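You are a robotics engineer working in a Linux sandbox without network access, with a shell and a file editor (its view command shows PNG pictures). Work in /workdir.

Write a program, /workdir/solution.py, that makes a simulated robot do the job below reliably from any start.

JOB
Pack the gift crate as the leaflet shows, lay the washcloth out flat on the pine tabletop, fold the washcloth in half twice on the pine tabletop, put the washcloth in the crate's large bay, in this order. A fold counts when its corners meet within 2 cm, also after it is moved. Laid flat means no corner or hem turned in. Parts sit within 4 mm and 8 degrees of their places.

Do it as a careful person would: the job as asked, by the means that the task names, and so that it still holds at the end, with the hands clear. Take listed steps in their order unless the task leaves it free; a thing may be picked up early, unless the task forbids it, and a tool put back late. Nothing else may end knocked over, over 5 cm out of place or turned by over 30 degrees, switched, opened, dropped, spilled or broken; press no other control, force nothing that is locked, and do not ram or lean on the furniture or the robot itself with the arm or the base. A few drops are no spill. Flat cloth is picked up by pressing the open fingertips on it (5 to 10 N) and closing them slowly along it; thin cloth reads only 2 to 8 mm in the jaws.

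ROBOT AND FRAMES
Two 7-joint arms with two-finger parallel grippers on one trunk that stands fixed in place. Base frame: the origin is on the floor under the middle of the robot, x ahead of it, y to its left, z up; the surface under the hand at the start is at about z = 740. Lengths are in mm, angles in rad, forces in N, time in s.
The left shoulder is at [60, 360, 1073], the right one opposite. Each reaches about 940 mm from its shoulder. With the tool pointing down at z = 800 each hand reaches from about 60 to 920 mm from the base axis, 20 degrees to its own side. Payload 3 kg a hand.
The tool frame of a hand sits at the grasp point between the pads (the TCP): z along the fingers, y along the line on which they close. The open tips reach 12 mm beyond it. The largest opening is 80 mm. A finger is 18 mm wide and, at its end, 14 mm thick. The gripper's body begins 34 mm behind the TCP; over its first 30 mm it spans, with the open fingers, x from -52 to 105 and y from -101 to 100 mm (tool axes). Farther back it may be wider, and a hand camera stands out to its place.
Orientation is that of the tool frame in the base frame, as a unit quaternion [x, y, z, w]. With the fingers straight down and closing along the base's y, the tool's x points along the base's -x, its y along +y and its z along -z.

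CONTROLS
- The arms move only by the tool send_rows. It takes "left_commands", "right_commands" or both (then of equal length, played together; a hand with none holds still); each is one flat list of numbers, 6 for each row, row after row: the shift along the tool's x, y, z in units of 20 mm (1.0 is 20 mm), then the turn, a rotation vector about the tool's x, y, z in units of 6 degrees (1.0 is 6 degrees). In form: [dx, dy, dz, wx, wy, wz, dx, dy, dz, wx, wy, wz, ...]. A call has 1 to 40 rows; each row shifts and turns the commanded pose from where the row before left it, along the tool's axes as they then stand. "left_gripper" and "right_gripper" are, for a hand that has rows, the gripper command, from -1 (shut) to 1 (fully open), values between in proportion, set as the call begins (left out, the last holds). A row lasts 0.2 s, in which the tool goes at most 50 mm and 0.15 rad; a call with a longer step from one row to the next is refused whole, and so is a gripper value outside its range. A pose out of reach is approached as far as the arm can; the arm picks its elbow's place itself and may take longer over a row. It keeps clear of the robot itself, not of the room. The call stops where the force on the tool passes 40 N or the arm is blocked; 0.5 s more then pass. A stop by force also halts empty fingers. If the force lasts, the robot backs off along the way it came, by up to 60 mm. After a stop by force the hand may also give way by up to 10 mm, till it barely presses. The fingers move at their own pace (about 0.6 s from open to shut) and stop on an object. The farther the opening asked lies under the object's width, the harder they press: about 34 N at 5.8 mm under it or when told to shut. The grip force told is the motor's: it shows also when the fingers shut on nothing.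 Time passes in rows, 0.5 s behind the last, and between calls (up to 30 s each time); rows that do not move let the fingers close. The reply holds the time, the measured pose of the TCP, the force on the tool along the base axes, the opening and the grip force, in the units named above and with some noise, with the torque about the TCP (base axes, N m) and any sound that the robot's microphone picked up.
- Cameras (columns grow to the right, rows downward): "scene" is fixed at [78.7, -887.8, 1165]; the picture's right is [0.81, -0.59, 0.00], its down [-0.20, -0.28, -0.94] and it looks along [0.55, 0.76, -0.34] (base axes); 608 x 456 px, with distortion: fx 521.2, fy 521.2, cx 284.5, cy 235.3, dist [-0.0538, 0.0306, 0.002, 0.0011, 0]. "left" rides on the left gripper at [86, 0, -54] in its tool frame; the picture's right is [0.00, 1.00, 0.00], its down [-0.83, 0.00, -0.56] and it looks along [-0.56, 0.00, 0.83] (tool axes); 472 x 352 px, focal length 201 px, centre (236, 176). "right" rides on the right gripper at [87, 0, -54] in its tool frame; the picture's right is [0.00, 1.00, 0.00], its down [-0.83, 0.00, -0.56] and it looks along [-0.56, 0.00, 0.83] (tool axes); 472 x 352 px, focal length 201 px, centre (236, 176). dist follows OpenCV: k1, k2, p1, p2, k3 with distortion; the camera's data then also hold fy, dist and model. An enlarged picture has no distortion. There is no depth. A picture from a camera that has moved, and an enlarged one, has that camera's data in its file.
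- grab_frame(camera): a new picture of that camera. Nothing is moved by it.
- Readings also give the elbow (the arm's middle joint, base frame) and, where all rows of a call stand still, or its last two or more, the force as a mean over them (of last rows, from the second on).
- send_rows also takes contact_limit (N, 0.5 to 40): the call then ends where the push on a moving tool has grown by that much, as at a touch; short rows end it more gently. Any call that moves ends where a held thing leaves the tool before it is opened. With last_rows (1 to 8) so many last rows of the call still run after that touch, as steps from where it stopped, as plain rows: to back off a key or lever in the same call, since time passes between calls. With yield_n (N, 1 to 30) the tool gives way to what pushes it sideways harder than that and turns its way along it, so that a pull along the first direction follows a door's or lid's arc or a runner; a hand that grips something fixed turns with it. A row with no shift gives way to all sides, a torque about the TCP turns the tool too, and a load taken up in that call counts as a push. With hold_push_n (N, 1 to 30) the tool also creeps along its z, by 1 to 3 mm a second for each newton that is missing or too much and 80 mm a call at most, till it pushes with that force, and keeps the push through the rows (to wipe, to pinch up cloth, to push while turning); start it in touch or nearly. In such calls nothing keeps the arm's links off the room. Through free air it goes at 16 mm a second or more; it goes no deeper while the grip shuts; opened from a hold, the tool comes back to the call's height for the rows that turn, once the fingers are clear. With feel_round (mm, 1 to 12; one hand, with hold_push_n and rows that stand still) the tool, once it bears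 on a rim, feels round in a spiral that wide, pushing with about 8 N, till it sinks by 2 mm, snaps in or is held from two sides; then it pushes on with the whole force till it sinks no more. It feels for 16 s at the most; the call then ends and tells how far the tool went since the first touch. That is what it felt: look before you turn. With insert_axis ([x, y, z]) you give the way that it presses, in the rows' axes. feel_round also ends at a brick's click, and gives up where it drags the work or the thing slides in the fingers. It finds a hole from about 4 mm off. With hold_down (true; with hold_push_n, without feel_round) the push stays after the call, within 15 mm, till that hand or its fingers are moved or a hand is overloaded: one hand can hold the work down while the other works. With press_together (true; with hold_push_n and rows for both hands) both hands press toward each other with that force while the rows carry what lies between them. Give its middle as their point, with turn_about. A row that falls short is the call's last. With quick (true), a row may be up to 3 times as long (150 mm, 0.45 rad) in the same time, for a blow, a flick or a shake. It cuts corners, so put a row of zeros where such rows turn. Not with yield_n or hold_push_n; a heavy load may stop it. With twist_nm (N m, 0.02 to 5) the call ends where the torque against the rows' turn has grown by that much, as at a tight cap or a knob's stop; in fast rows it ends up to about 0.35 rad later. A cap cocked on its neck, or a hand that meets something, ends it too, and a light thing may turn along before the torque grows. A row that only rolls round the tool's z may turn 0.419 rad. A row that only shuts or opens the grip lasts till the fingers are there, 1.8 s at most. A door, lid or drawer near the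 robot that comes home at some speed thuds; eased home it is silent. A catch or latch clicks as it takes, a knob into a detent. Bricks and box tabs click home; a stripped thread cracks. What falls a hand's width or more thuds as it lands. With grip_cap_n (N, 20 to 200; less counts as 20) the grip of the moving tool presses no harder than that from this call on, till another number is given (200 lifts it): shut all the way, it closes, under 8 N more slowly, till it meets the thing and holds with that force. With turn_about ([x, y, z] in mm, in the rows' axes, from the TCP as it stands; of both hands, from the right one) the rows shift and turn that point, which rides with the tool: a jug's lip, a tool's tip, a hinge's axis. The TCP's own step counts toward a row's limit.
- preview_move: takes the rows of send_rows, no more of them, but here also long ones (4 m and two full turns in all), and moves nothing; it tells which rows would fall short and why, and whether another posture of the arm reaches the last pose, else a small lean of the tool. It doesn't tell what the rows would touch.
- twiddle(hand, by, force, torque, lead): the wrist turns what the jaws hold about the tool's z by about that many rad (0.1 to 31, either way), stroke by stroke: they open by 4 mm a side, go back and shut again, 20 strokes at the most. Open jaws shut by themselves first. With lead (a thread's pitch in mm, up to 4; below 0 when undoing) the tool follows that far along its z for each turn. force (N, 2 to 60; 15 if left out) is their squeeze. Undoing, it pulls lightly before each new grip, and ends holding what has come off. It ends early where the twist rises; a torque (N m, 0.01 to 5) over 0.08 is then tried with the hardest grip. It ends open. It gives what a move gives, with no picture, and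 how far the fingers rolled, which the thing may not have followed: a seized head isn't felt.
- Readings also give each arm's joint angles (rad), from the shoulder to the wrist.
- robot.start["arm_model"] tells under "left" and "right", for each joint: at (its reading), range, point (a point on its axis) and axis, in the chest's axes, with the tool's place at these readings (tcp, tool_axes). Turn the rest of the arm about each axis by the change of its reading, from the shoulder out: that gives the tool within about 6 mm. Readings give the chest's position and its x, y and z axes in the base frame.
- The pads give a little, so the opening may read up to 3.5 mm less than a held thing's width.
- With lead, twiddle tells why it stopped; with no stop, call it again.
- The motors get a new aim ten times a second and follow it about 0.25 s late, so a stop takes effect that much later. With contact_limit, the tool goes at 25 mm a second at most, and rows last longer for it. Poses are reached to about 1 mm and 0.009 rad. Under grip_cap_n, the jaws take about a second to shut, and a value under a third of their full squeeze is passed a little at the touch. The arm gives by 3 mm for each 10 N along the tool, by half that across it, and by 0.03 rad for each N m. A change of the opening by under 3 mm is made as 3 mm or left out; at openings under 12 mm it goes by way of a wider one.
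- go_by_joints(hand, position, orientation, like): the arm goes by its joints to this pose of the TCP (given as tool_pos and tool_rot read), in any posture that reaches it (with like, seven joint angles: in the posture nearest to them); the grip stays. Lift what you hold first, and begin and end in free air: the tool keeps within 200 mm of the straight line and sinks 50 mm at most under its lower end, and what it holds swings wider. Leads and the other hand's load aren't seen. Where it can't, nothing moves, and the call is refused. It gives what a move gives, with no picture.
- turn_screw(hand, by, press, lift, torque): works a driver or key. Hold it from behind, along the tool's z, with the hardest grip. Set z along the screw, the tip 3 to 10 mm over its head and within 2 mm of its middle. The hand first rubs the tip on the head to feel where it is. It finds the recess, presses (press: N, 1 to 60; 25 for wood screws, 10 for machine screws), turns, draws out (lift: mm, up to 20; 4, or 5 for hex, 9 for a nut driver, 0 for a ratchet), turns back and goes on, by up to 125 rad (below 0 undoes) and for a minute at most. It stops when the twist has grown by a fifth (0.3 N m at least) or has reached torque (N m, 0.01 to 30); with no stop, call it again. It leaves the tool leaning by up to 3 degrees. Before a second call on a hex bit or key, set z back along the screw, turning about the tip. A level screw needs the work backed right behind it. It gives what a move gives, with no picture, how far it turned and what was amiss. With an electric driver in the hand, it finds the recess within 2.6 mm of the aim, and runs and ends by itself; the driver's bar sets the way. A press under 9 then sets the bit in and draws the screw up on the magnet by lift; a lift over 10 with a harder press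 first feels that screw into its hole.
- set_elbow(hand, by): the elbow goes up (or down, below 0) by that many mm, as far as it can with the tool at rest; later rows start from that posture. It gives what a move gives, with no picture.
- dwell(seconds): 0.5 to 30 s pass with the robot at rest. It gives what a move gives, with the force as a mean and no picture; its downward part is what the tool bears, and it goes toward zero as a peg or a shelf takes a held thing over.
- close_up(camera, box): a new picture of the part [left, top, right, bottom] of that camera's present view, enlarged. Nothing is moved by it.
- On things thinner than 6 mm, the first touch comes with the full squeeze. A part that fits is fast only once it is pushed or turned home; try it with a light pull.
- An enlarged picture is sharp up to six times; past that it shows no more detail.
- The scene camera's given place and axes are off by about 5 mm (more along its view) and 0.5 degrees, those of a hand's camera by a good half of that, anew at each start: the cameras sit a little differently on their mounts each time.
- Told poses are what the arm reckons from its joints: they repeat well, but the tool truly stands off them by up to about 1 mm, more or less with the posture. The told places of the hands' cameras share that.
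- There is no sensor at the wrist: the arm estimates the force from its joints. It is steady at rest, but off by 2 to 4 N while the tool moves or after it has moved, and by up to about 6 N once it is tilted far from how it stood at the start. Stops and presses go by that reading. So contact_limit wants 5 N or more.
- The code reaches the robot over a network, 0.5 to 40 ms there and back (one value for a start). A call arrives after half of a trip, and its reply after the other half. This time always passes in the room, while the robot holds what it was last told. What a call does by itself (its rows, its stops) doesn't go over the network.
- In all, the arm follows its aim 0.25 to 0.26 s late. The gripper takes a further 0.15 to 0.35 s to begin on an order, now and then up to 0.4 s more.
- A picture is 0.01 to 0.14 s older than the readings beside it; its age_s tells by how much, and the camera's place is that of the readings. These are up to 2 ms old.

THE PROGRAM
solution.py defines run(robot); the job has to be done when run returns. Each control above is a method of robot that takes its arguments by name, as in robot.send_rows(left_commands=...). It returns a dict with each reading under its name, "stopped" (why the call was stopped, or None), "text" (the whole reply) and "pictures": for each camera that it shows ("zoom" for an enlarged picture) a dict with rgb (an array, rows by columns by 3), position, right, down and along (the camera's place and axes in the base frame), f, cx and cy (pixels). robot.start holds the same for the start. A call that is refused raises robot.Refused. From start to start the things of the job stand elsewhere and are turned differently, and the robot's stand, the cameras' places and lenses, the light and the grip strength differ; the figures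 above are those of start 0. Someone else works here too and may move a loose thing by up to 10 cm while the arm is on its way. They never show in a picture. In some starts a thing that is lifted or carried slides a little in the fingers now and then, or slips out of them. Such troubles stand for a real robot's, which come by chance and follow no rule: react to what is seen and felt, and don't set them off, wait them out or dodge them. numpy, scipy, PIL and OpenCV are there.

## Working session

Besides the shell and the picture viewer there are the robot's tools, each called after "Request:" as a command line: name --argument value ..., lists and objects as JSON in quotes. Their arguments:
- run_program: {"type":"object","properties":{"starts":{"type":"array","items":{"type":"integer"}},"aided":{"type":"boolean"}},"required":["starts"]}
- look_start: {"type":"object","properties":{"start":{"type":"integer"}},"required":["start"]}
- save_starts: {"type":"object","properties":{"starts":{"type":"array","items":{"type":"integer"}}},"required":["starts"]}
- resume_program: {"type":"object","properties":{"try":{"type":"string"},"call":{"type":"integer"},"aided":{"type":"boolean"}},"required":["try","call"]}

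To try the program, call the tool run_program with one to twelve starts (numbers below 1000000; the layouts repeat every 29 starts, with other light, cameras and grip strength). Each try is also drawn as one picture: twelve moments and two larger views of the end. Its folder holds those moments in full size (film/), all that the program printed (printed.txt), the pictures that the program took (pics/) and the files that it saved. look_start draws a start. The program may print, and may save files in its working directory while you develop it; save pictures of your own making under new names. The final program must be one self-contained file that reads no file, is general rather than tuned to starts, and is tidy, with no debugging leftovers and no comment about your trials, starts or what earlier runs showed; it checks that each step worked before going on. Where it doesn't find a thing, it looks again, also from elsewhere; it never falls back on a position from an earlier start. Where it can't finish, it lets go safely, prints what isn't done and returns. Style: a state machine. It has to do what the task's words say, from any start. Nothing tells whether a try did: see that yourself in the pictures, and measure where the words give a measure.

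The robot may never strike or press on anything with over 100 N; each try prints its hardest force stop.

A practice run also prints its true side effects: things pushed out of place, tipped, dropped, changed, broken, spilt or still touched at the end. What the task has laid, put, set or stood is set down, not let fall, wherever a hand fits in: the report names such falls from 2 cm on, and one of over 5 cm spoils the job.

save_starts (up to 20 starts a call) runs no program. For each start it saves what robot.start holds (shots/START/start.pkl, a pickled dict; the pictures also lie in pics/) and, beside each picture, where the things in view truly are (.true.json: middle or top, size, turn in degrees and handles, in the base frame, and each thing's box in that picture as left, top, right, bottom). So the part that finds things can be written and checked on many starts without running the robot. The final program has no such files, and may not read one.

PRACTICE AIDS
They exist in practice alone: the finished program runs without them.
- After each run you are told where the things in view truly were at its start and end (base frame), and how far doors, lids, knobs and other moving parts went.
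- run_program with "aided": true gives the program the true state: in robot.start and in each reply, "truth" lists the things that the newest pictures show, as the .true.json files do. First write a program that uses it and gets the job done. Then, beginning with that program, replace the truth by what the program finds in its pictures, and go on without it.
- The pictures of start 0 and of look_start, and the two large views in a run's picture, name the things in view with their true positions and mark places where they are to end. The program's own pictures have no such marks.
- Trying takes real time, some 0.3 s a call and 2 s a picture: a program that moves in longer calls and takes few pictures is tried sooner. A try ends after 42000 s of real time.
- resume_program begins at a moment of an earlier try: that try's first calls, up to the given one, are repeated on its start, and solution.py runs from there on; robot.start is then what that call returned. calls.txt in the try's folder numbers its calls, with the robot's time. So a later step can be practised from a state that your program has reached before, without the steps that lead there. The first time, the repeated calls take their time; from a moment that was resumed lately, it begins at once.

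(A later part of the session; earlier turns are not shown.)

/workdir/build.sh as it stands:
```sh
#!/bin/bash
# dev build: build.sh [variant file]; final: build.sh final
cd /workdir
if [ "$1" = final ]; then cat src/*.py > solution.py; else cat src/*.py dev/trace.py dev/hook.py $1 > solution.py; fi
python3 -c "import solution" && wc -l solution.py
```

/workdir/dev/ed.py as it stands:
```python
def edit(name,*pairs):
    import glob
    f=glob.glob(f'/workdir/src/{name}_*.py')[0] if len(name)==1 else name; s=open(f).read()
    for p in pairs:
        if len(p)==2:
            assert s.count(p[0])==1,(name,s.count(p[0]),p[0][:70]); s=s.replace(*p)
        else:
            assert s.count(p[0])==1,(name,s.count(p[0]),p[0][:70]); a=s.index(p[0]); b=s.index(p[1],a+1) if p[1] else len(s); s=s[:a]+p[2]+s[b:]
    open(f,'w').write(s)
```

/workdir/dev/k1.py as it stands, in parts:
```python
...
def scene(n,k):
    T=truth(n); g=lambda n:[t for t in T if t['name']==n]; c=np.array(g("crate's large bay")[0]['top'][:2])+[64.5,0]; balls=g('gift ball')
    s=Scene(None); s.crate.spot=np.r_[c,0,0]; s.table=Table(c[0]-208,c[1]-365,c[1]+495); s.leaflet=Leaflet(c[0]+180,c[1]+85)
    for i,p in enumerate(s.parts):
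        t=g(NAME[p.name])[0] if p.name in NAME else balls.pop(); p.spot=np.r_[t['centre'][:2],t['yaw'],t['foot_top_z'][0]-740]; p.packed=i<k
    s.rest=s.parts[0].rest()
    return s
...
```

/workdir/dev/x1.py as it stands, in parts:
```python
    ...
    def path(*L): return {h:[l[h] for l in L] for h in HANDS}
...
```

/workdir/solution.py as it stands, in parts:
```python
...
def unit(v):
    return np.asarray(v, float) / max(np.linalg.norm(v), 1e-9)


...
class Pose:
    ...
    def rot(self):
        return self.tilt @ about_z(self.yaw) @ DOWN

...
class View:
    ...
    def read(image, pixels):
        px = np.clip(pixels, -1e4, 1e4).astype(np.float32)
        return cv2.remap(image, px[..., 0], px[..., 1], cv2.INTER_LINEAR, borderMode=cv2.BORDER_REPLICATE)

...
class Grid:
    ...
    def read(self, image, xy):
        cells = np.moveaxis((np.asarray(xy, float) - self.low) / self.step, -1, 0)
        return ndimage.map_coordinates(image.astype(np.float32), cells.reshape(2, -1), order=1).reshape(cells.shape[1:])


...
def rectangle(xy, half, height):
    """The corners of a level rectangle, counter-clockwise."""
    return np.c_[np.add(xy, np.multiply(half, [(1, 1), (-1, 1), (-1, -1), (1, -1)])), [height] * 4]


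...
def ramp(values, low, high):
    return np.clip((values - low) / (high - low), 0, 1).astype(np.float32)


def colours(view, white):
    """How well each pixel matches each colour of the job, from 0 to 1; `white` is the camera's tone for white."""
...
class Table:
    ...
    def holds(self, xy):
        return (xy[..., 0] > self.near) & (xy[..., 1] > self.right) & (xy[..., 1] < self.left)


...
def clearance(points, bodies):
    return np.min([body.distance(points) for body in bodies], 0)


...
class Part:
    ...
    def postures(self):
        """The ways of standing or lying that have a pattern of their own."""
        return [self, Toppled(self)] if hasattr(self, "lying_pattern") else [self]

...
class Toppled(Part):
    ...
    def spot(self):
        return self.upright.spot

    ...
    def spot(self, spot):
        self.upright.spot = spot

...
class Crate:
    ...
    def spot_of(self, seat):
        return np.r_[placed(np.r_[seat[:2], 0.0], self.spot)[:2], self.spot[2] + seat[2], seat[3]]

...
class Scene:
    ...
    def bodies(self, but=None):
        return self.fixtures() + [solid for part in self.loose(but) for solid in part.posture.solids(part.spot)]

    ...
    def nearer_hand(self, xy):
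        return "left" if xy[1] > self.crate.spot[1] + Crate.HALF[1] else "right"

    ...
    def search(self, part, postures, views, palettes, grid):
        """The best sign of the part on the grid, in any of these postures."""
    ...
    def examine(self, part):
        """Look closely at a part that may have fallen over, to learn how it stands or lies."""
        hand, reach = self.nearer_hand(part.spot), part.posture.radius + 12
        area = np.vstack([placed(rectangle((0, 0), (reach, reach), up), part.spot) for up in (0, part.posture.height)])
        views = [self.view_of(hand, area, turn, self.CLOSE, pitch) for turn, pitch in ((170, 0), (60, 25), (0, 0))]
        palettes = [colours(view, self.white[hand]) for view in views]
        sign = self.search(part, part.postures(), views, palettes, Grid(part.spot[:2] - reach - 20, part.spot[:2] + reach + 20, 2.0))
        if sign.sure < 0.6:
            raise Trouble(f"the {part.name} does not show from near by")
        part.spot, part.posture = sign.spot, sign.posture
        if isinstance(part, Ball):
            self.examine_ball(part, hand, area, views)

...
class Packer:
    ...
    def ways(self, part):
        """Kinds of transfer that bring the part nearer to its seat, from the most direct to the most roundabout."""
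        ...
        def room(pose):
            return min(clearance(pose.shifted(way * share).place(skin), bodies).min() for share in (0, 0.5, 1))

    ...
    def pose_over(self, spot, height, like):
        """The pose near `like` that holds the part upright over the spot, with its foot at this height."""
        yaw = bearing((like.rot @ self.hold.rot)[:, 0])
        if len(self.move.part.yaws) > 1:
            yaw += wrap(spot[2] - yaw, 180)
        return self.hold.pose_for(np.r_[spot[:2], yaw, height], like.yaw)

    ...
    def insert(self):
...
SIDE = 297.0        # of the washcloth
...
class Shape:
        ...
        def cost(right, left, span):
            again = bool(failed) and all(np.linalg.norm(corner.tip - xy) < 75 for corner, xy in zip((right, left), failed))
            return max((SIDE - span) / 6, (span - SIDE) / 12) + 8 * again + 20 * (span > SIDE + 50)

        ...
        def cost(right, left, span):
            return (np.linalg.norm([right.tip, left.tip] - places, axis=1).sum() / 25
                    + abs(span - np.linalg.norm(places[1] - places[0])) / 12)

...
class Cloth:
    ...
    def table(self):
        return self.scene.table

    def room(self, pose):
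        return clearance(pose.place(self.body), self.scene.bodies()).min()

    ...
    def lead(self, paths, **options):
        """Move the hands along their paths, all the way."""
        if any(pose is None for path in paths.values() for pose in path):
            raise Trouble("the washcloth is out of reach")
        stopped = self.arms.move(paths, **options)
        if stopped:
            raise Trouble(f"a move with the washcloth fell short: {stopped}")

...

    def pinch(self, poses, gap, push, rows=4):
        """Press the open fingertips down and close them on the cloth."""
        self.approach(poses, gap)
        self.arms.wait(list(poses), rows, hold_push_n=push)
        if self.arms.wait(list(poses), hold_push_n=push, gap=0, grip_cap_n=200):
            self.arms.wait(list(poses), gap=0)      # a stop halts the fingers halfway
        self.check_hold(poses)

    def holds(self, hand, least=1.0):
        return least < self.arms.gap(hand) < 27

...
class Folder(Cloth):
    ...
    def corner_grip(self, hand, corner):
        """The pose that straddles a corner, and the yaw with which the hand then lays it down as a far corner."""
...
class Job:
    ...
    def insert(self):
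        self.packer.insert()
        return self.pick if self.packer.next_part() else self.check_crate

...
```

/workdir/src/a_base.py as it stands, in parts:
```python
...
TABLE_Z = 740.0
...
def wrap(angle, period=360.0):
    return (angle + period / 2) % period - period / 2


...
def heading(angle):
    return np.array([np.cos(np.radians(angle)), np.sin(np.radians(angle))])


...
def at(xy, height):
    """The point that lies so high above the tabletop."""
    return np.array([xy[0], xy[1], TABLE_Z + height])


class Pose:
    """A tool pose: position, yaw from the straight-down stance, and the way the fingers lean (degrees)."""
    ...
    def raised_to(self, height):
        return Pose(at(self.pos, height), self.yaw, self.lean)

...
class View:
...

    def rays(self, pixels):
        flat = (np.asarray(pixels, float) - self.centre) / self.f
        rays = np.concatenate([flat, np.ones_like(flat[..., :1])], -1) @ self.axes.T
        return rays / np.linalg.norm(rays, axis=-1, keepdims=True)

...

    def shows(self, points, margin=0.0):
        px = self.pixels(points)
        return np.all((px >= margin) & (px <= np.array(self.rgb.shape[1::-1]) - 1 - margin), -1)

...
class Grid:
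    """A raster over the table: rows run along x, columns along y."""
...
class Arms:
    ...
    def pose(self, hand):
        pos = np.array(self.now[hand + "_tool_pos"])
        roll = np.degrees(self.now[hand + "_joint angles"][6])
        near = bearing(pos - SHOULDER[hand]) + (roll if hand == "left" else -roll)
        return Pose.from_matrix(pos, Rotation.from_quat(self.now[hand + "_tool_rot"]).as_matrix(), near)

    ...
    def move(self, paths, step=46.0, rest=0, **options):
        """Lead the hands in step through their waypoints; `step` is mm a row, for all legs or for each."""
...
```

```bash
cd /workdir; cat src/b_see.py src/g_shape.py
```

```text
# ---------------------------------------------------------------- seeing edges

def strokes(corners, length=4.0, closed=False, trim=0.0):
    """A line through the corners, cut into short strokes (n x 2 x 3); `trim` is left out at each corner."""
    corners = np.asarray(corners, float)
    cut = []
    for a, b in itertools.pairwise(np.vstack([corners, corners[:1]]) if closed else corners):
        a, b = a + unit(b - a) * trim, b - unit(b - a) * trim
        cut += itertools.pairwise(np.linspace(a, b, int(np.linalg.norm(b - a) / length + 1.99)))
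    return np.array(cut)


def ring(xy, radius, height, count=28, start=0.0, sweep=360.0):
    """Strokes along a level circle, counter-clockwise."""
    radius /= np.cos(np.radians(sweep / count / 2))
    points = np.r_[xy, height] + radius * np.pad(heading(start + np.linspace(0, sweep, count + 1)).T, ((0, 0), (0, 1)))
    return np.stack([points[:-1], points[1:]], 1)


def rectangle(xy, half, height):
    """The corners of a level rectangle, counter-clockwise."""
    return np.c_[np.add(xy, np.multiply(half, [(1, 1), (-1, 1), (-1, -1), (1, -1)])), [height] * 4]


def axes_round(direction):
    """Three axes, as rows, of which the last has this direction."""
    aside = unit(np.cross(UP + [1e-3, 0, 0], direction))
    return np.array([aside, np.cross(unit(direction), aside), unit(direction)])


def placed(points, spot):
    """Points of a thing's own frame, with the thing at the spot (x, y, yaw, height of its foot)."""
    return np.asarray(points, float) @ about_z(spot[2]).T + at(spot, spot[3])


def own_frame(points, spot):
    return (np.asarray(points, float) - at(spot, spot[3])) @ about_z(spot[2])


class Edges:
    """Where a picture shows an edge near each stroke of an outline.

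    In an image of one channel the edge has to rise to the stroke's right; in one of several any change counts.
    """
    CONTRAST = 0.025

    def __init__(self, view, image, outline, reach):
        self.view = view
        ends = view.pixels(outline)
        along = ends[:, 1] - ends[:, 0]
        self.normal = along[:, ::-1] * [-1, 1] / np.maximum(np.linalg.norm(along, axis=1, keepdims=True), 1e-6)
        self.scale = (outline.mean(1) - view.pos) @ view.axes[:, 2] / view.f
        blur = max(0.3, 0.7 * np.median(self.scale))
        step = blur / 2
        offsets = np.arange(-np.ceil(reach / step) - 5, np.ceil(reach / step) + 6) * step
        across = self.normal[:, None] * (offsets / self.scale[:, None])[..., None]
        profile = np.mean([view.read(image, (ends[:, 0] + along * share)[:, None] + across)
                           for share in (0.1, 0.3, 0.5, 0.7, 0.9)], 0)
        slope = ndimage.gaussian_filter1d(profile, 2.0, axis=1, order=1) / step
        slope = np.linalg.norm(slope, axis=2) if slope.ndim == 3 else slope
        peaks = (slope[:, 5:-5] >= slope[:, 4:-6]) & (slope[:, 5:-5] > slope[:, 6:-4]) & (slope[:, 5:-5] > 0)
        best = 5 + np.argmax(slope[:, 5:-5] * peaks * (1 - 0.4 * (offsets[5:-5] / reach) ** 2), 1)
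        before, peak, after = (slope[np.arange(len(best)), best + k] for k in (-1, 0, 1))
        shift = offsets[best] + step * np.clip((after - before) / (2 * np.maximum(2 * peak - before - after, 1e-9)), -1, 1)
        self.pixels = ends.mean(1) + self.normal * (shift / self.scale)[:, None]
        self.open = view.shows(outline.mean(1), 3.0)
        self.strength = np.where(peaks.any(1) & self.open, peak, 0.0)
        self.distinct = self.strength * blur > self.CONTRAST * (1.0 if image.ndim == 3 else profile.mean(1))
        self.weight = np.minimum(1.0, self.strength / (np.percentile(self.strength[self.open], 70) + 1e-9)
                                 ) if self.open.any() else self.strength

    def misses(self, outline):
        """How far (mm) each stroke lies from its edge."""
        return np.sum((self.view.pixels(outline.mean(1)) - self.pixels) * self.normal, 1) * self.scale

    def hits(self, outline, within):
        return (np.abs(self.misses(outline)) < within) & self.distinct


def fit_outline(sights, place, guess, reaches, leeway):
    """Lay outlines on the edges in pictures.

    Each sight is (view, image, outline); place(parameters, view, outline) puts the outline in the base frame, and
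    `leeway` is how far each parameter may stray. Returns them and the share of strokes that found their edge.
    """
    found = guess = np.array(guess, float)
    sights = [sight for sight in sights if len(sight[2]) >= 8]
    if not sights:
        return found, 0.0
    for reach in reaches:
        edges = [(Edges(view, image, place(found, view, own), reach), own) for view, image, own in sights]

        def misfit(trial):
            misses = np.concatenate([e.misses(place(trial, e.view, own)) for e, own in edges]) / (reach / 4)
            damped = np.sign(misses) * np.sqrt(np.log1p(misses ** 2)) * np.concatenate([e.weight for e, _ in edges])
            return np.r_[damped, (trial - guess) / leeway]

        found = least_squares(misfit, found, x_scale=leeway, max_nfev=15).x
    hits = sum(e.hits(place(found, e.view, own), reaches[-1] / 2).sum() for e, own in edges)
    return found, hits / max(sum(e.open.sum() for e, _ in edges), 12)


def fit_spot(sights, spot, reaches, leeway):
    """Like fit_outline, for a thing that stands level."""
    found, share = fit_outline(sights, lambda trial, view, own: placed(own, np.r_[trial, spot[3]]),
                               spot[:3], reaches, leeway)
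    return np.r_[found, spot[3]], share


# ---------------------------------------------------------------- seeing colours and shapes

def brightness(view):
    return view.rgb.astype(np.float32).mean(2)


def tones(view, blur=0.5):
    """Per pixel: lightness, redness and blueness as logarithms; the last two hardly change in shadow."""
    red, green, blue = np.moveaxis(np.log(cv2.GaussianBlur(view.rgb.astype(np.float32), (0, 0), blur) + 6), -1, 0)
    return np.dstack([0.6 * green, 2 * (red - green), blue - green])


def ramp(values, low, high):
    return np.clip((values - low) / (high - low), 0, 1).astype(np.float32)


def colours(view, white):
    """How well each pixel matches each colour of the job, from 0 to 1; `white` is the camera's tone for white."""
    _, redness, blueness = np.moveaxis(tones(view, 1.0) - white, -1, 0)
    rosy = redness / 2 + 0.55 * blueness        # zero for white and for pine of any shade
    lit = ramp(brightness(view), 10, 22)
    unclipped = ramp(view.rgb.max(2).astype(float), 252, 244)
    return {
        "green": ramp(rosy, -0.2, -0.35) * ramp(blueness, 0.05, -0.05) * lit,
        "blue": ramp(blueness, 0.08, 0.18) * ramp(redness, -0.2, -0.4) * lit,
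        "pink": ramp(rosy, 0.2, 0.35) * ramp(blueness, 0.0, 0.08) * ramp(redness / 2 - blueness, -0.02, 0.06) * lit,
        "purple": ramp(blueness, 0.1, 0.3) * ramp(redness, -0.25, -0.05) * ramp(blueness - redness / 2, -0.25, -0.1) * lit,
        "red": ramp(rosy, 0.25, 0.45) * ramp(blueness, 0.0, -0.08) * lit,
        "orange": ramp(blueness, -0.5, -0.65) * ramp(rosy, 0.1, 0.04) * lit,
        "white": ramp(np.hypot(redness / 2, blueness), 0.16, 0.07) * lit,
        "pale": ramp(rosy, -0.01, -0.08) * ramp(rosy, -0.35, -0.22) * ramp(blueness, 0.0, -0.1) * lit
                * ramp(redness, 0.5, 0.35) * (0.6 + 0.4 * unclipped),
        "brown": ramp(rosy, 0.04, 0.1) * ramp(blueness, -0.25, -0.42) * lit,
        "pine": ramp(np.abs(rosy), 0.15, 0.09) * ramp(blueness, -0.14, -0.22) * unclipped + (1 - unclipped) * 0.8,
    }


def edge_directions(image, softness):
    """The gradient of a raster along x and y, with all but the faintest edges brought to the same strength."""
    slopes = np.stack([ndimage.gaussian_filter(image, 0.9, order=order) for order in ((1, 0), (0, 1))], -1)
    return slopes / (np.linalg.norm(slopes, axis=-1, keepdims=True) + softness)


def dark_lines(view, scale):
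    """How much darker than its surroundings each place is, spread by a millimetre; `scale` is pixels to the mm."""
    grey = cv2.GaussianBlur(view.rgb.max(2), (0, 0), 0.15 * scale)
    darker = np.log(cv2.medianBlur(grey, int(1.5 * scale) * 2 + 1) + 6.0) - np.log(grey + 6.0)
    return cv2.GaussianBlur(ramp(darker, 0.02, 0.25), (0, 0), 0.8 * scale)


def mosaic(views, images, points):
    """The mean of what the views show at the points."""
    shown = [view.shows(points) & ~view.behind_fingers(points) for view in views]
    total = sum(view.sample(points, image) * own for view, image, own in zip(views, images, shown))
    return (total / np.maximum(sum(shown), 1)).astype(np.float32)


def match(grid, layers, radius, yaws, allowed=True):
    """The x, y and yaw at which a pattern fits best, and its score.

    Each layer is a raster and a function that gives its weights at points of the pattern's own frame.
    """
    cells = np.ceil(radius / grid.step)
    own = Grid([-cells * grid.step] * 2, [(cells + 0.5) * grid.step] * 2, grid.step)
    scores = np.array([sum(cv2.filter2D(raster, -1, weights(own.xy @ about_z(yaw)[:2, :2]).astype(np.float32),
                                        borderType=cv2.BORDER_CONSTANT) for raster, weights in layers)
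                       for yaw in yaws]) * allowed
    turn, *cell = np.unravel_index(np.argmax(scores), scores.shape)
    return np.r_[grid.xy[tuple(cell)], yaws[turn]], float(scores.max())


def box_distance(points, half, rounding=0.0):
    over = np.abs(points) - np.asarray(half) + rounding
    return np.linalg.norm(np.maximum(over, 0), axis=-1) + np.minimum(over.max(-1), 0) - rounding


def patch(half, rounding, between, weight):
    """Weights that average over the band lying `between` two distances from a rounded rectangle."""
    def weights(xy):
        distance = box_distance(xy, half, rounding)
        inside = (distance >= between[0]) & (distance <= between[1])
        return weight * inside / inside.sum()
    return weights


def stripe(low, high, half_width, weight):
    """Weights that average over a piece of the x axis."""
    middle = patch(((high - low) / 2, half_width), 0, (-99, 0), weight)
    return lambda xy: middle(xy - ((low + high) / 2, 0))


def disc(inner, outer, weight):
    return patch((0, 0), 0, (inner, outer), weight)


def border(places, values):
    """The place at which the values rise most sharply, and by how much."""
    rise = ndimage.gaussian_filter1d(values, 1.5, order=1) * 1.5 * np.sqrt(2 * np.pi)
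    return float(places[np.argmax(rise)]), float(rise.max())


# ---------------------------------------------------------------- seeing the washcloth

SIDE = 297.0        # of the washcloth


def fit_line(points):
    """A point on the line through the points, its direction from the first to the last, and their scatter."""
    middle = points.mean(0)
    _, spread, axes = np.linalg.svd(points - middle, full_matrices=False)
    return middle, axes[0] * np.sign(axes[0] @ (points[-1] - points[0]) or 1.0), spread[1] / np.sqrt(len(points))


def crossing(a, b):
    return a[0] + a[1] * np.linalg.lstsq(np.column_stack([a[1], -b[1]]), b[0] - a[0], rcond=None)[0][0]


class Corner:
    """A tip of the outline. `flaw` is small for a corner of the cloth that lies free, large for the end of a crease."""

    def __init__(self, shape, index, arm=34):
        before, after = (fit_line(shape.line.take(index + side * np.arange(5, arm), 0, mode="wrap")) for side in (-1, 1))
        self.angle = (bearing(before[1]) - bearing(after[1])) % 360
        self.inward = bearing(after[1]) + self.angle / 2
        blunt = np.linalg.norm(shape.line - crossing(before, after), axis=1).min()
        self.tip = crossing(before, after) if blunt < 5 else shape.line[index]
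        fan = self.tip + np.arange(14, 40, 2.0)[:, None, None] * heading(self.inward + np.linspace(-25, 25, 9)).T
        uneven = shape.grid.read(shape.shade, fan).std()
        self.flaw = abs(self.angle - 90) / 15 + (before[2] + after[2]) / 0.8 + blunt / 2 + uneven / 0.03


class Shape:
    """The washcloth's outline on the table, counter-clockwise in steps of a millimetre."""
    CREASE_END = 156.0      # the bluntest angle that a crease makes with a hem

    def __init__(self, view, white, grid, height=3.0):
        points = grid.level(height)
        purple = view.sample(points, colours(view, white)["purple"]) * view.shows(points)
        labels, count = ndimage.label(ndimage.gaussian_filter(purple, 1.0) > 0.5)
        sizes = np.bincount(labels.ravel())[1:] * grid.step ** 2
        if not count or sizes.max() < 0.05 * SIDE ** 2:
            raise Trouble("the washcloth is not to be seen")
        mask = ndimage.binary_fill_holes(labels == 1 + np.argmax(sizes))
        self.grid, self.shade = grid, view.sample(points, tones(view, 1.5)[..., 0])
        self.area, self.middle = mask.sum() * grid.step ** 2, grid.xy[mask].mean(0)
        line = grid.to_table(cv2.findContours(np.uint8(mask), cv2.RETR_EXTERNAL, cv2.CHAIN_APPROX_NONE)[0][0][:, 0])
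        line = ndimage.gaussian_filter1d(line, 1.5, axis=0, mode="wrap")
        run = np.r_[0.0, np.cumsum(np.linalg.norm(np.diff(line, axis=0), axis=1))]
        self.line = np.column_stack([np.interp(np.arange(run[-1]), run, column) for column in line.T])

    def corners(self, bluntest=140.0):
        """The tips of the outline, in its order."""
        bulge = np.roll(self.line, -14, 0) - self.line, np.roll(self.line, 14, 0) - self.line
        angle = np.degrees(np.arctan2(bulge[1][:, 1], bulge[1][:, 0]) - np.arctan2(bulge[0][:, 1], bulge[0][:, 0])) % 360
        tips = (angle < bluntest) & (angle == ndimage.minimum_filter1d(angle, 51, mode="wrap"))
        return [Corner(self, index) for index in np.flatnonzero(tips)]

    def quad(self):
        """The four corners of straight sides laid along the outline: near right, far right, far left, near left."""
        box = cv2.boxPoints(cv2.minAreaRect(np.float32(self.line))).astype(float)
        box = box[np.argsort([bearing(corner - box.mean(0)) for corner in box])]
        sides = []
        for a, b in zip(box, np.roll(box, -1, 0)):
            marks = np.linspace(a, b, 50)[6:-6]
            sides.append(fit_line(self.line[np.linalg.norm(self.line - marks[:, None], axis=2).argmin(1)]))
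        return np.array([crossing(sides[k - 1], sides[k]) for k in range(4)])

    def misses(self, points):
        """How far the points lie from the outline."""
        return np.linalg.norm(self.line - np.asarray(points)[:, None], axis=2).min(1)

    def corner_near(self, xy, fussiness=0.0):
        """The nearest tip, where each unit of its flaw counts as so many millimetres."""
        return min(self.corners(), key=lambda corner: np.linalg.norm(corner.tip - xy) + fussiness * corner.flaw, default=None)

    def tips(self):
        """The corners of the quad, each moved onto the outline's own tip if there is one close by."""
        found = [(xy, self.corner_near(xy)) for xy in self.quad()]
        return np.array([corner.tip if corner and np.linalg.norm(corner.tip - xy) < 16 else xy for xy, corner in found])

    def sides(self):
        """The lengths of the right, far, left and near side."""
        return np.linalg.norm(np.roll(self.quad(), -1, 0) - self.quad(), axis=1)

    def is_crumpled(self):
        return self.area < 0.6 * SIDE ** 2

    def is_open(self):
        """Whether all four corners are out, though there may still be a ridge."""
        return self.area > 0.85 * SIDE ** 2 and self.misses(self.quad()).max() < 17

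    def is_oblong(self, depth, width, least, most, blunt=13.0):
        """Whether it has four corners, and sides that differ from these by no less and no more than told."""
        over = self.sides() - (depth, width, depth, width)
        return (self.misses(self.quad()).max() < blunt and least < over.min() and over.max() < most
                and abs(self.area - depth * width) < 0.035 * SIDE ** 2)

    def is_flat(self):
        return self.is_oblong(SIDE, SIDE, -11, 15)

    def is_strip(self):
        return self.is_oblong(SIDE / 2, SIDE, -26, 13, 19)      # the crease's ends may curl up

    def is_packet(self, play=0.0):
        return self.is_oblong(SIDE / 2, SIDE / 2, -20 - play, 17 + play, 15 + play)

    def best_pair(self, cost, bluntest=140.0):
        """The two tips for the right hand and the left that cost least. Little cloth should lie beyond their line."""
        def total(pair):
            right, left = pair
            span, facing = np.linalg.norm(left.tip - right.tip), bearing(left.tip - right.tip) - 90
            beyond = np.max((self.line - right.tip) @ heading(facing))
            return cost(right, left, span) + min(right.flaw, 7.0) + min(left.flaw, 7.0) + beyond / 20 + abs(wrap(facing)) / 60

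        pairs = list(itertools.permutations(self.corners(bluntest), 2))
        if not pairs:
            raise Trouble("no two corners of the washcloth show")
        return min(pairs, key=total)

    def slack_hem(self):
        """The likeliest ends of one hem in a heap, best with the right hand's end the outermost on that side."""
        return self.best_pair(lambda right, left, span: min(right.tip[1] - self.line[:, 1].min(), 60.0) / 10
                              + 20 * (not 130 < span < SIDE + 20))

    def taut_hem(self, failed):
        """Two tips about a hem's length apart, other than the `failed` ones. Even a crease's end brings more out."""
        def cost(right, left, span):
            again = bool(failed) and all(np.linalg.norm(corner.tip - xy) < 75 for corner, xy in zip((right, left), failed))
            return max((SIDE - span) / 6, (span - SIDE) / 12) + 8 * again + 20 * (span > SIDE + 50)

        return self.best_pair(cost, self.CREASE_END)

    def pair_near(self, places):
        """The two tips that lie about at these places, and about as far apart."""
        def cost(right, left, span):
            return (np.linalg.norm([right.tip, left.tip] - places, axis=1).sum() / 25
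                    + abs(span - np.linalg.norm(places[1] - places[0])) / 12)

        return self.best_pair(cost, self.CREASE_END)

    def shows_whole_hem(self, failed):
        right, left = self.taut_hem(failed)
        return abs(np.linalg.norm(left.tip - right.tip) - SIDE) < 30 and self.area > 0.42 * SIDE ** 2
```

```bash
cd /workdir; ./build.sh final; awk 'length>120{n++} END{print n" lines >120"}' solution.py; awk 'length>130{print FILENAME":"FNR": "length}' src/*.py; python3 - <<'E'
import ast,re,collections
s=open('solution.py').read(); t=ast.parse(s); names=collections.Counter(re.findall(r'[A-Za-z_]\w*',s))
for n in ast.walk(t):
    if isinstance(n,(ast.FunctionDef,ast.ClassDef)) and names[n.name]<2: print('unused def',n.name)
    if isinstance(n,ast.Name) and isinstance(n.ctx,ast.Store) and names[n.id]<2: print('unused name',n.id)
    if isinstance(n,ast.Attribute) and isinstance(n.ctx,ast.Store) and names[n.attr]<2: print('unused attr',n.attr)
    if isinstance(n,ast.FunctionDef):
        used={x.id for x in ast.walk(n) if isinstance(x,ast.Name) and isinstance(x.ctx,ast.Load)}
        for a in [a.arg for a in n.args.args]+[x.id for x in ast.walk(n) if isinstance(x,ast.Name) and isinstance(x.ctx,ast.Store)]:
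            if a not in used and a not in('self','_','cls'): print('unused in',n.name,a)
E
```

```text
2247 solution.py
41 lines >120
src/e_scene.py:212: 133
unused def on_level
```

```bash
cd /workdir; awk 'length>120{print substr(FILENAME,5,1)":"FNR": "$0}' src/*.py
```

```text
a:124:     return min(WRIST_REACH - np.linalg.norm(wrist), flange[0] - WRIST_ROOM, 3.0 * (wrist_bend(wrist, along) - WRIST_BEND))
b:66:         shift = offsets[best] + step * np.clip((after - before) / (2 * np.maximum(2 * peak - before - after, 1e-9)), -1, 1)
b:138:         "purple": ramp(blueness, 0.1, 0.3) * ramp(redness, -0.25, -0.05) * ramp(blueness - redness / 2, -0.25, -0.1) * lit,
c:15:         return np.hypot(np.maximum(aside, 0), np.maximum(above, 0)) + np.minimum(np.maximum(aside, above), 0) - self.dome
c:48:         finger = np.array([[(-9, 0, -7), (9, 14.5, TIP)], [(-10, 4, -20), (10, 21, -7)], [(-11, 4, -34), (11, 27, -20)]])
c:62:         points = [rectangle((0, 0), (x, (gap - closed) / 2), TIP) for x in (0, 9) for closed in np.arange(stroke, 0, -4.0)]
c:401:         return [solid for part in self.parts if part.packed and part is not but for solid in part.solids(self.spot_of(part.seat))]
d:14:     """The grips that fit at a spot, by pitch and width. The jaws are wider than the part by the first play that fits."""
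d:25:                     total = cost + 30 * np.exp(-room / 2.5) + 6 * np.exp(-spare / 8) + abs(pitch) / 10 + 1.5 * (plays[0] - play)
d:52:                         if part is part.upright or abs(wrap(leave.pose.yaw - take.pose.yaw - spot[2] + part.spot[2])) < 1:
d:68:                         yield cls(hand, toppled, spot, kind, take, leave._replace(cost=leave.cost + 8 * abs(short) / part.steady))
e:22:         return [part for part in self.parts if not part.packed and part.spot is not None and but not in (part, part.posture)]
e:61:         self.travel(hand, self.viewpoint(hand, np.mean(points, 0) + np.r_[aside, 0.0], turn, distance, pitch), gap=80, rest=1)
e:127:         shift, _ = fit_outline([(view, tones(view), line)], lambda trial, _, own: own + (0, trial[0], 0), [0.0], (10, 4, 2), 10.0)
e:169:         hand, area = self.nearer_hand(middle), np.vstack([rectangle(middle, (215, 135), TABLE_Z + up) for up in (0, 50)])
e:171:         return views, [colours(view, self.white[hand]) for view in views], Grid(middle - (290, 200), middle + (290, 200), 2.0)
e:188:         for beside in sorted((-245.0, 0.0, 240.0), key=lambda y: y if last is None else abs(self.crate.spot[1] + y - last[1])):
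e:212:         sign = self.search(part, part.postures(), views, palettes, Grid(part.spot[:2] - reach - 20, part.spot[:2] + reach + 20, 2.0))
f:40:             for neighbour in sorted(scene.loose(but=part), key=lambda thing: np.linalg.norm((thing.spot - part.spot)[:2])):
f:42:                     yield Transfer.level(neighbour.posture, scene.free_spots(neighbour, True)[-3:], scene.bodies(but=neighbour))
f:58:                   key=lambda way: clearance(hull + way, walls).min() - 99 * (not scene.table.holds(hull + 2 * way).all()))
f:65:         press = max(poses, key=lambda pose: min(room(pose), 3) + abs(pose.rot[:, 1] @ unit(way)) - np.linalg.norm(pose.lean) / 20)
f:132:         return self.pose_over(self.crate.spot_of(self.move.part.seat + np.r_[offset, 0.0, 0.0]), height, self.move.leave)
f:153:         """The pose that holds the divider's right end this high, its left end `rise` higher, and each so far off its slot."""
f:160:         """The divider's slots leave it a millimetre: wiggle its right end in, move it up to the wall, then the left end."""
g:23:         before, after = (fit_line(shape.line.take(index + side * np.arange(5, arm), 0, mode="wrap")) for side in (-1, 1))
g:55:         angle = np.degrees(np.arctan2(bulge[1][:, 1], bulge[1][:, 0]) - np.arctan2(bulge[0][:, 1], bulge[0][:, 0])) % 360
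g:75:         return min(self.corners(), key=lambda corner: np.linalg.norm(corner.tip - xy) + fussiness * corner.flaw, default=None)
g:114:             return cost(right, left, span) + min(right.flaw, 7.0) + min(left.flaw, 7.0) + beyond / 20 + abs(wrap(facing)) / 60
g:129:             again = bool(failed) and all(np.linalg.norm(corner.tip - xy) < 75 for corner, xy in zip((right, left), failed))
h:87:         self.lead({"left": [Pose(np.r_[end, pose.pos[2]], yaw + turn, heading(yaw + turn) * (pose.lean @ heading(yaw)))]},
h:112:         self.lead({"left": [over, beside.shifted(UP * 60), beside, grip.shifted((0, 10))]}, step=[46, 46, 30, 20], gap=80)
h:163:         """The line along which both hands lay the cloth down: as far from the crate as the right hand's reach allows."""
h:181:         self.arms.move({hand: [self.arms.pose(hand).shifted(dips[hand] / 2), pose.shifted(dips[hand]), pose.raised_to(160)]
h:253:         (right_pose, right_yaw), (left_pose, left_yaw) = self.corner_grip("right", right), self.corner_grip("left", left)
h:289:             aside = np.clip(0.0, self.crate_side() + 12 - shape.line[:, 1].min(), self.table.left - 8 - shape.line[:, 1].max())
h:303:             ends = [tips[far] + unit(tips[close] - tips[far]) * half for (close, far), half in zip(((0, 1), (3, 2)), halves)]
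h:332:             self.slide(left + 65 * heading(skew) - 80 * heading(skew + 90), (x + 65, edge - 80), skew - 90, -skew, 60, 26)
h:339:         path = [Pose(at((x + (right[0] - left[0] + self.FLIP_SHIFT) * share, right[1] + SIDE / 2 + aside), height), 0, (0, lean))
h:344:         self.arms.move({"left": [self.cleared(pose.shifted((0, -25, 12))), Pose(pose.pos + (0, -25, 130))]}, step=[10, 40])
h:354:         """Turn the packet's open side over the table's edge, take it there, and draw it over the crate's wall into the bay."""
```

```bash
cd /workdir; grep -n -A4 "def on_level" src/a_base.py; grep -n "rays(" src/*.py; cat > tmp/e2.py <<'E'
import glob,re
def lines(k): f=glob.glob(f'src/{k}_*.py')[0]; return f,open(f).read().split('\n')
# (file, line, text before which the line is broken) aligned with the open bracket; or a whole replacement
B={('a',124):'3.0 * (wrist_bend',('c',48):'[(-11, 4, -34)',('c',62):'for closed',('c',401):'for solid in',
('e',22):'if not part.packed',('e',61):'gap=80',('e',127):'[0.0], (10',('e',188):'key=lambda',('f',40):'key=lambda',
('f',42):'scene.bodies(but=neighbour)',('f',65):'key=lambda',('g',23):'for side in',('g',75):'default=None',
('g',129):'for corner, xy',('h',112):'step=[46',('h',181):'pose.raised_to(160)]',('h',289):'self.table.left - 8',
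('h',303):'for (close, far)',('h',332):'skew - 90, -skew',('h',344):'step=[10',('d',68):'leave._replace'}
R={('b',66):['bend = np.maximum(2 * peak - before - after, 1e-9)','shift = offsets[best] + step * np.clip((after - before) / (2 * bend), -1, 1)'],
('b',138):['"purple": ramp(blueness, 0.1, 0.3) * ramp(redness, -0.25, -0.05) * lit','          * ramp(blueness - redness / 2, -0.25, -0.1),'],
('c',15):['inside = np.minimum(np.maximum(aside, above), 0)','return np.hypot(np.maximum(aside, 0), np.maximum(above, 0)) + inside - self.dome'],
('d',14):['"""The grips that fit at a spot, by pitch and width. The jaws open wider by the first play that fits."""'],
('d',25):['risk = 30 * np.exp(-room / 2.5) + 6 * np.exp(-spare / 8) + 1.5 * (plays[0] - play)','total = cost + risk + abs(pitch) / 10'],
('d',52):['turn = leave.pose.yaw - take.pose.yaw','if part is part.upright or abs(wrap(turn - spot[2] + part.spot[2])) < 1:'],
('e',169):['hand = self.nearer_hand(middle)','area = np.vstack([rectangle(middle, (215, 135), TABLE_Z + up) for up in (0, 50)])'],
('e',171):['palettes = [colours(view, self.white[hand]) for view in views]','return views, palettes, Grid(middle - (290, 200), middle + (290, 200), 2.0)'],
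('e',212):['grid = Grid(part.spot[:2] - reach - 20, part.spot[:2] + reach + 20, 2.0)','sign = self.search(part, part.postures(), views, palettes, grid)'],
('f',58):['key=lambda way: clearance(hull + way, walls).min() - 99 * (~scene.table.holds(hull + 2 * way)).any())'],
('f',132):['spot = self.crate.spot_of(self.move.part.seat + np.r_[offset, 0.0, 0.0])','return self.pose_over(spot, height, self.move.leave)'],
('f',153):['"""The pose with the divider\'s right end this high, its left end `rise` higher, each so far off its slot."""'],
('f',160):['"""The slots leave the divider a millimetre: wiggle its right end in, move it to the wall, then the left end."""'],
('g',55):['ways = [np.degrees(np.arctan2(arm[:, 1], arm[:, 0])) for arm in bulge]','angle = (ways[1] - ways[0]) % 360'],
('g',114):['flaws = min(right.flaw, 7.0) + min(left.flaw, 7.0)','return cost(right, left, span) + flaws + beyond / 20 + abs(wrap(facing)) / 60'],
('h',163):['"""The line along which both hands lay the cloth down: as far from the crate as the right hand reaches."""'],
('h',253):['right_pose, right_yaw = self.corner_grip("right", right)','left_pose, left_yaw = self.corner_grip("left", left)'],
('h',339):['shift = right[0] - left[0] + self.FLIP_SHIFT','path = [Pose(at((x + shift * share, right[1] + SIDE / 2 + aside), height), 0, (0, lean))'],
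('h',354):['"""Turn the packet\'s open side over the table\'s edge, take it there, and draw it over the wall into the bay."""']}
for k in 'abcdefgh':
    f,L=lines(k)
    for n in sorted([n for kk,n in list(B)+list(R) if kk==k],reverse=True):
        l=L[n-1]; assert len(l)>120,(k,n,l); ind=l[:len(l)-len(l.lstrip())]
        if (k,n) in R: L[n-1:n]=[ind+x for x in R[k,n]]
        else:
            p=l.rindex(B[k,n]) if (k,n)==('c',401) else l.index(B[k,n]); st=[]
            for i,c in enumerate(l[:p]):
                if c in '([{': st.append(i)
                elif c in ')]}': st.pop()
            L[n-1:n]=[l[:p].rstrip(),' '*(st[-1]+1)+l[p:]]
    open(f,'w').write('\n'.join(L))
import sys; sys.path.insert(0,'dev')
from ed import edit
edit('a',('    def rays(self, pixels):','    def shows(self',''))
edit('h',('        self.lead({"left": [Pose(np.r_[end, pose.pos[2]]','    def pinch','''        lean = heading(yaw + turn) * (pose.lean @ heading(yaw))
        self.lead({"left": [Pose(np.r_[end, pose.pos[2]], yaw + turn, lean)]}, step=14, hold_push_n=push)

'''))
E
python3 tmp/e2.py; ./build.sh final; awk 'length>120{print substr(FILENAME,5,1)":"FNR": "$0}' src/*.py; grep -n "rays\|on_level" solution.py; timeout 500 python3 dev/dry.py 3 2>&1 | tail -12 | cut -c1-250
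```

```text
167:    def on_level(self, pixels, height):
168-        rays = self.rays(pixels)
169-        return self.pos + rays * (TABLE_Z + height - self.pos[2]) / np.minimum(rays[..., 2:], -1e-3)
170-
171-    def shows(self, points, margin=0.0):
src/a_base.py:162:    def rays(self, pixels):
src/a_base.py:168:        rays = self.rays(pixels)
2272 solution.py
f:68:                     key=lambda pose: min(room(pose), 3) + abs(pose.rot[:, 1] @ unit(way)) - np.linalg.norm(pose.lean) / 20)
3 [648.5 -10. ] The job is done.
   t344 cpu13 l[477 -32 796] l[  0 -44] -26 | l[399 104 760] l[0 0] -9
```

```bash
cd /workdir; python3 - <<'E'
import sys; sys.path.insert(0,'dev')
from ed import edit
edit('f',('        press = max(poses,','        if room(press) < 0.5','''        def merit(pose):
            return min(room(pose), 3) + abs(pose.rot[:, 1] @ unit(way)) - np.linalg.norm(pose.lean) / 20

        press = max(poses, key=merit)
'''))
E
./build.sh final; cp solution.py tmp/sol_031.py; cp -r src tmp/src_031
```

```text
2274 solution.py
```

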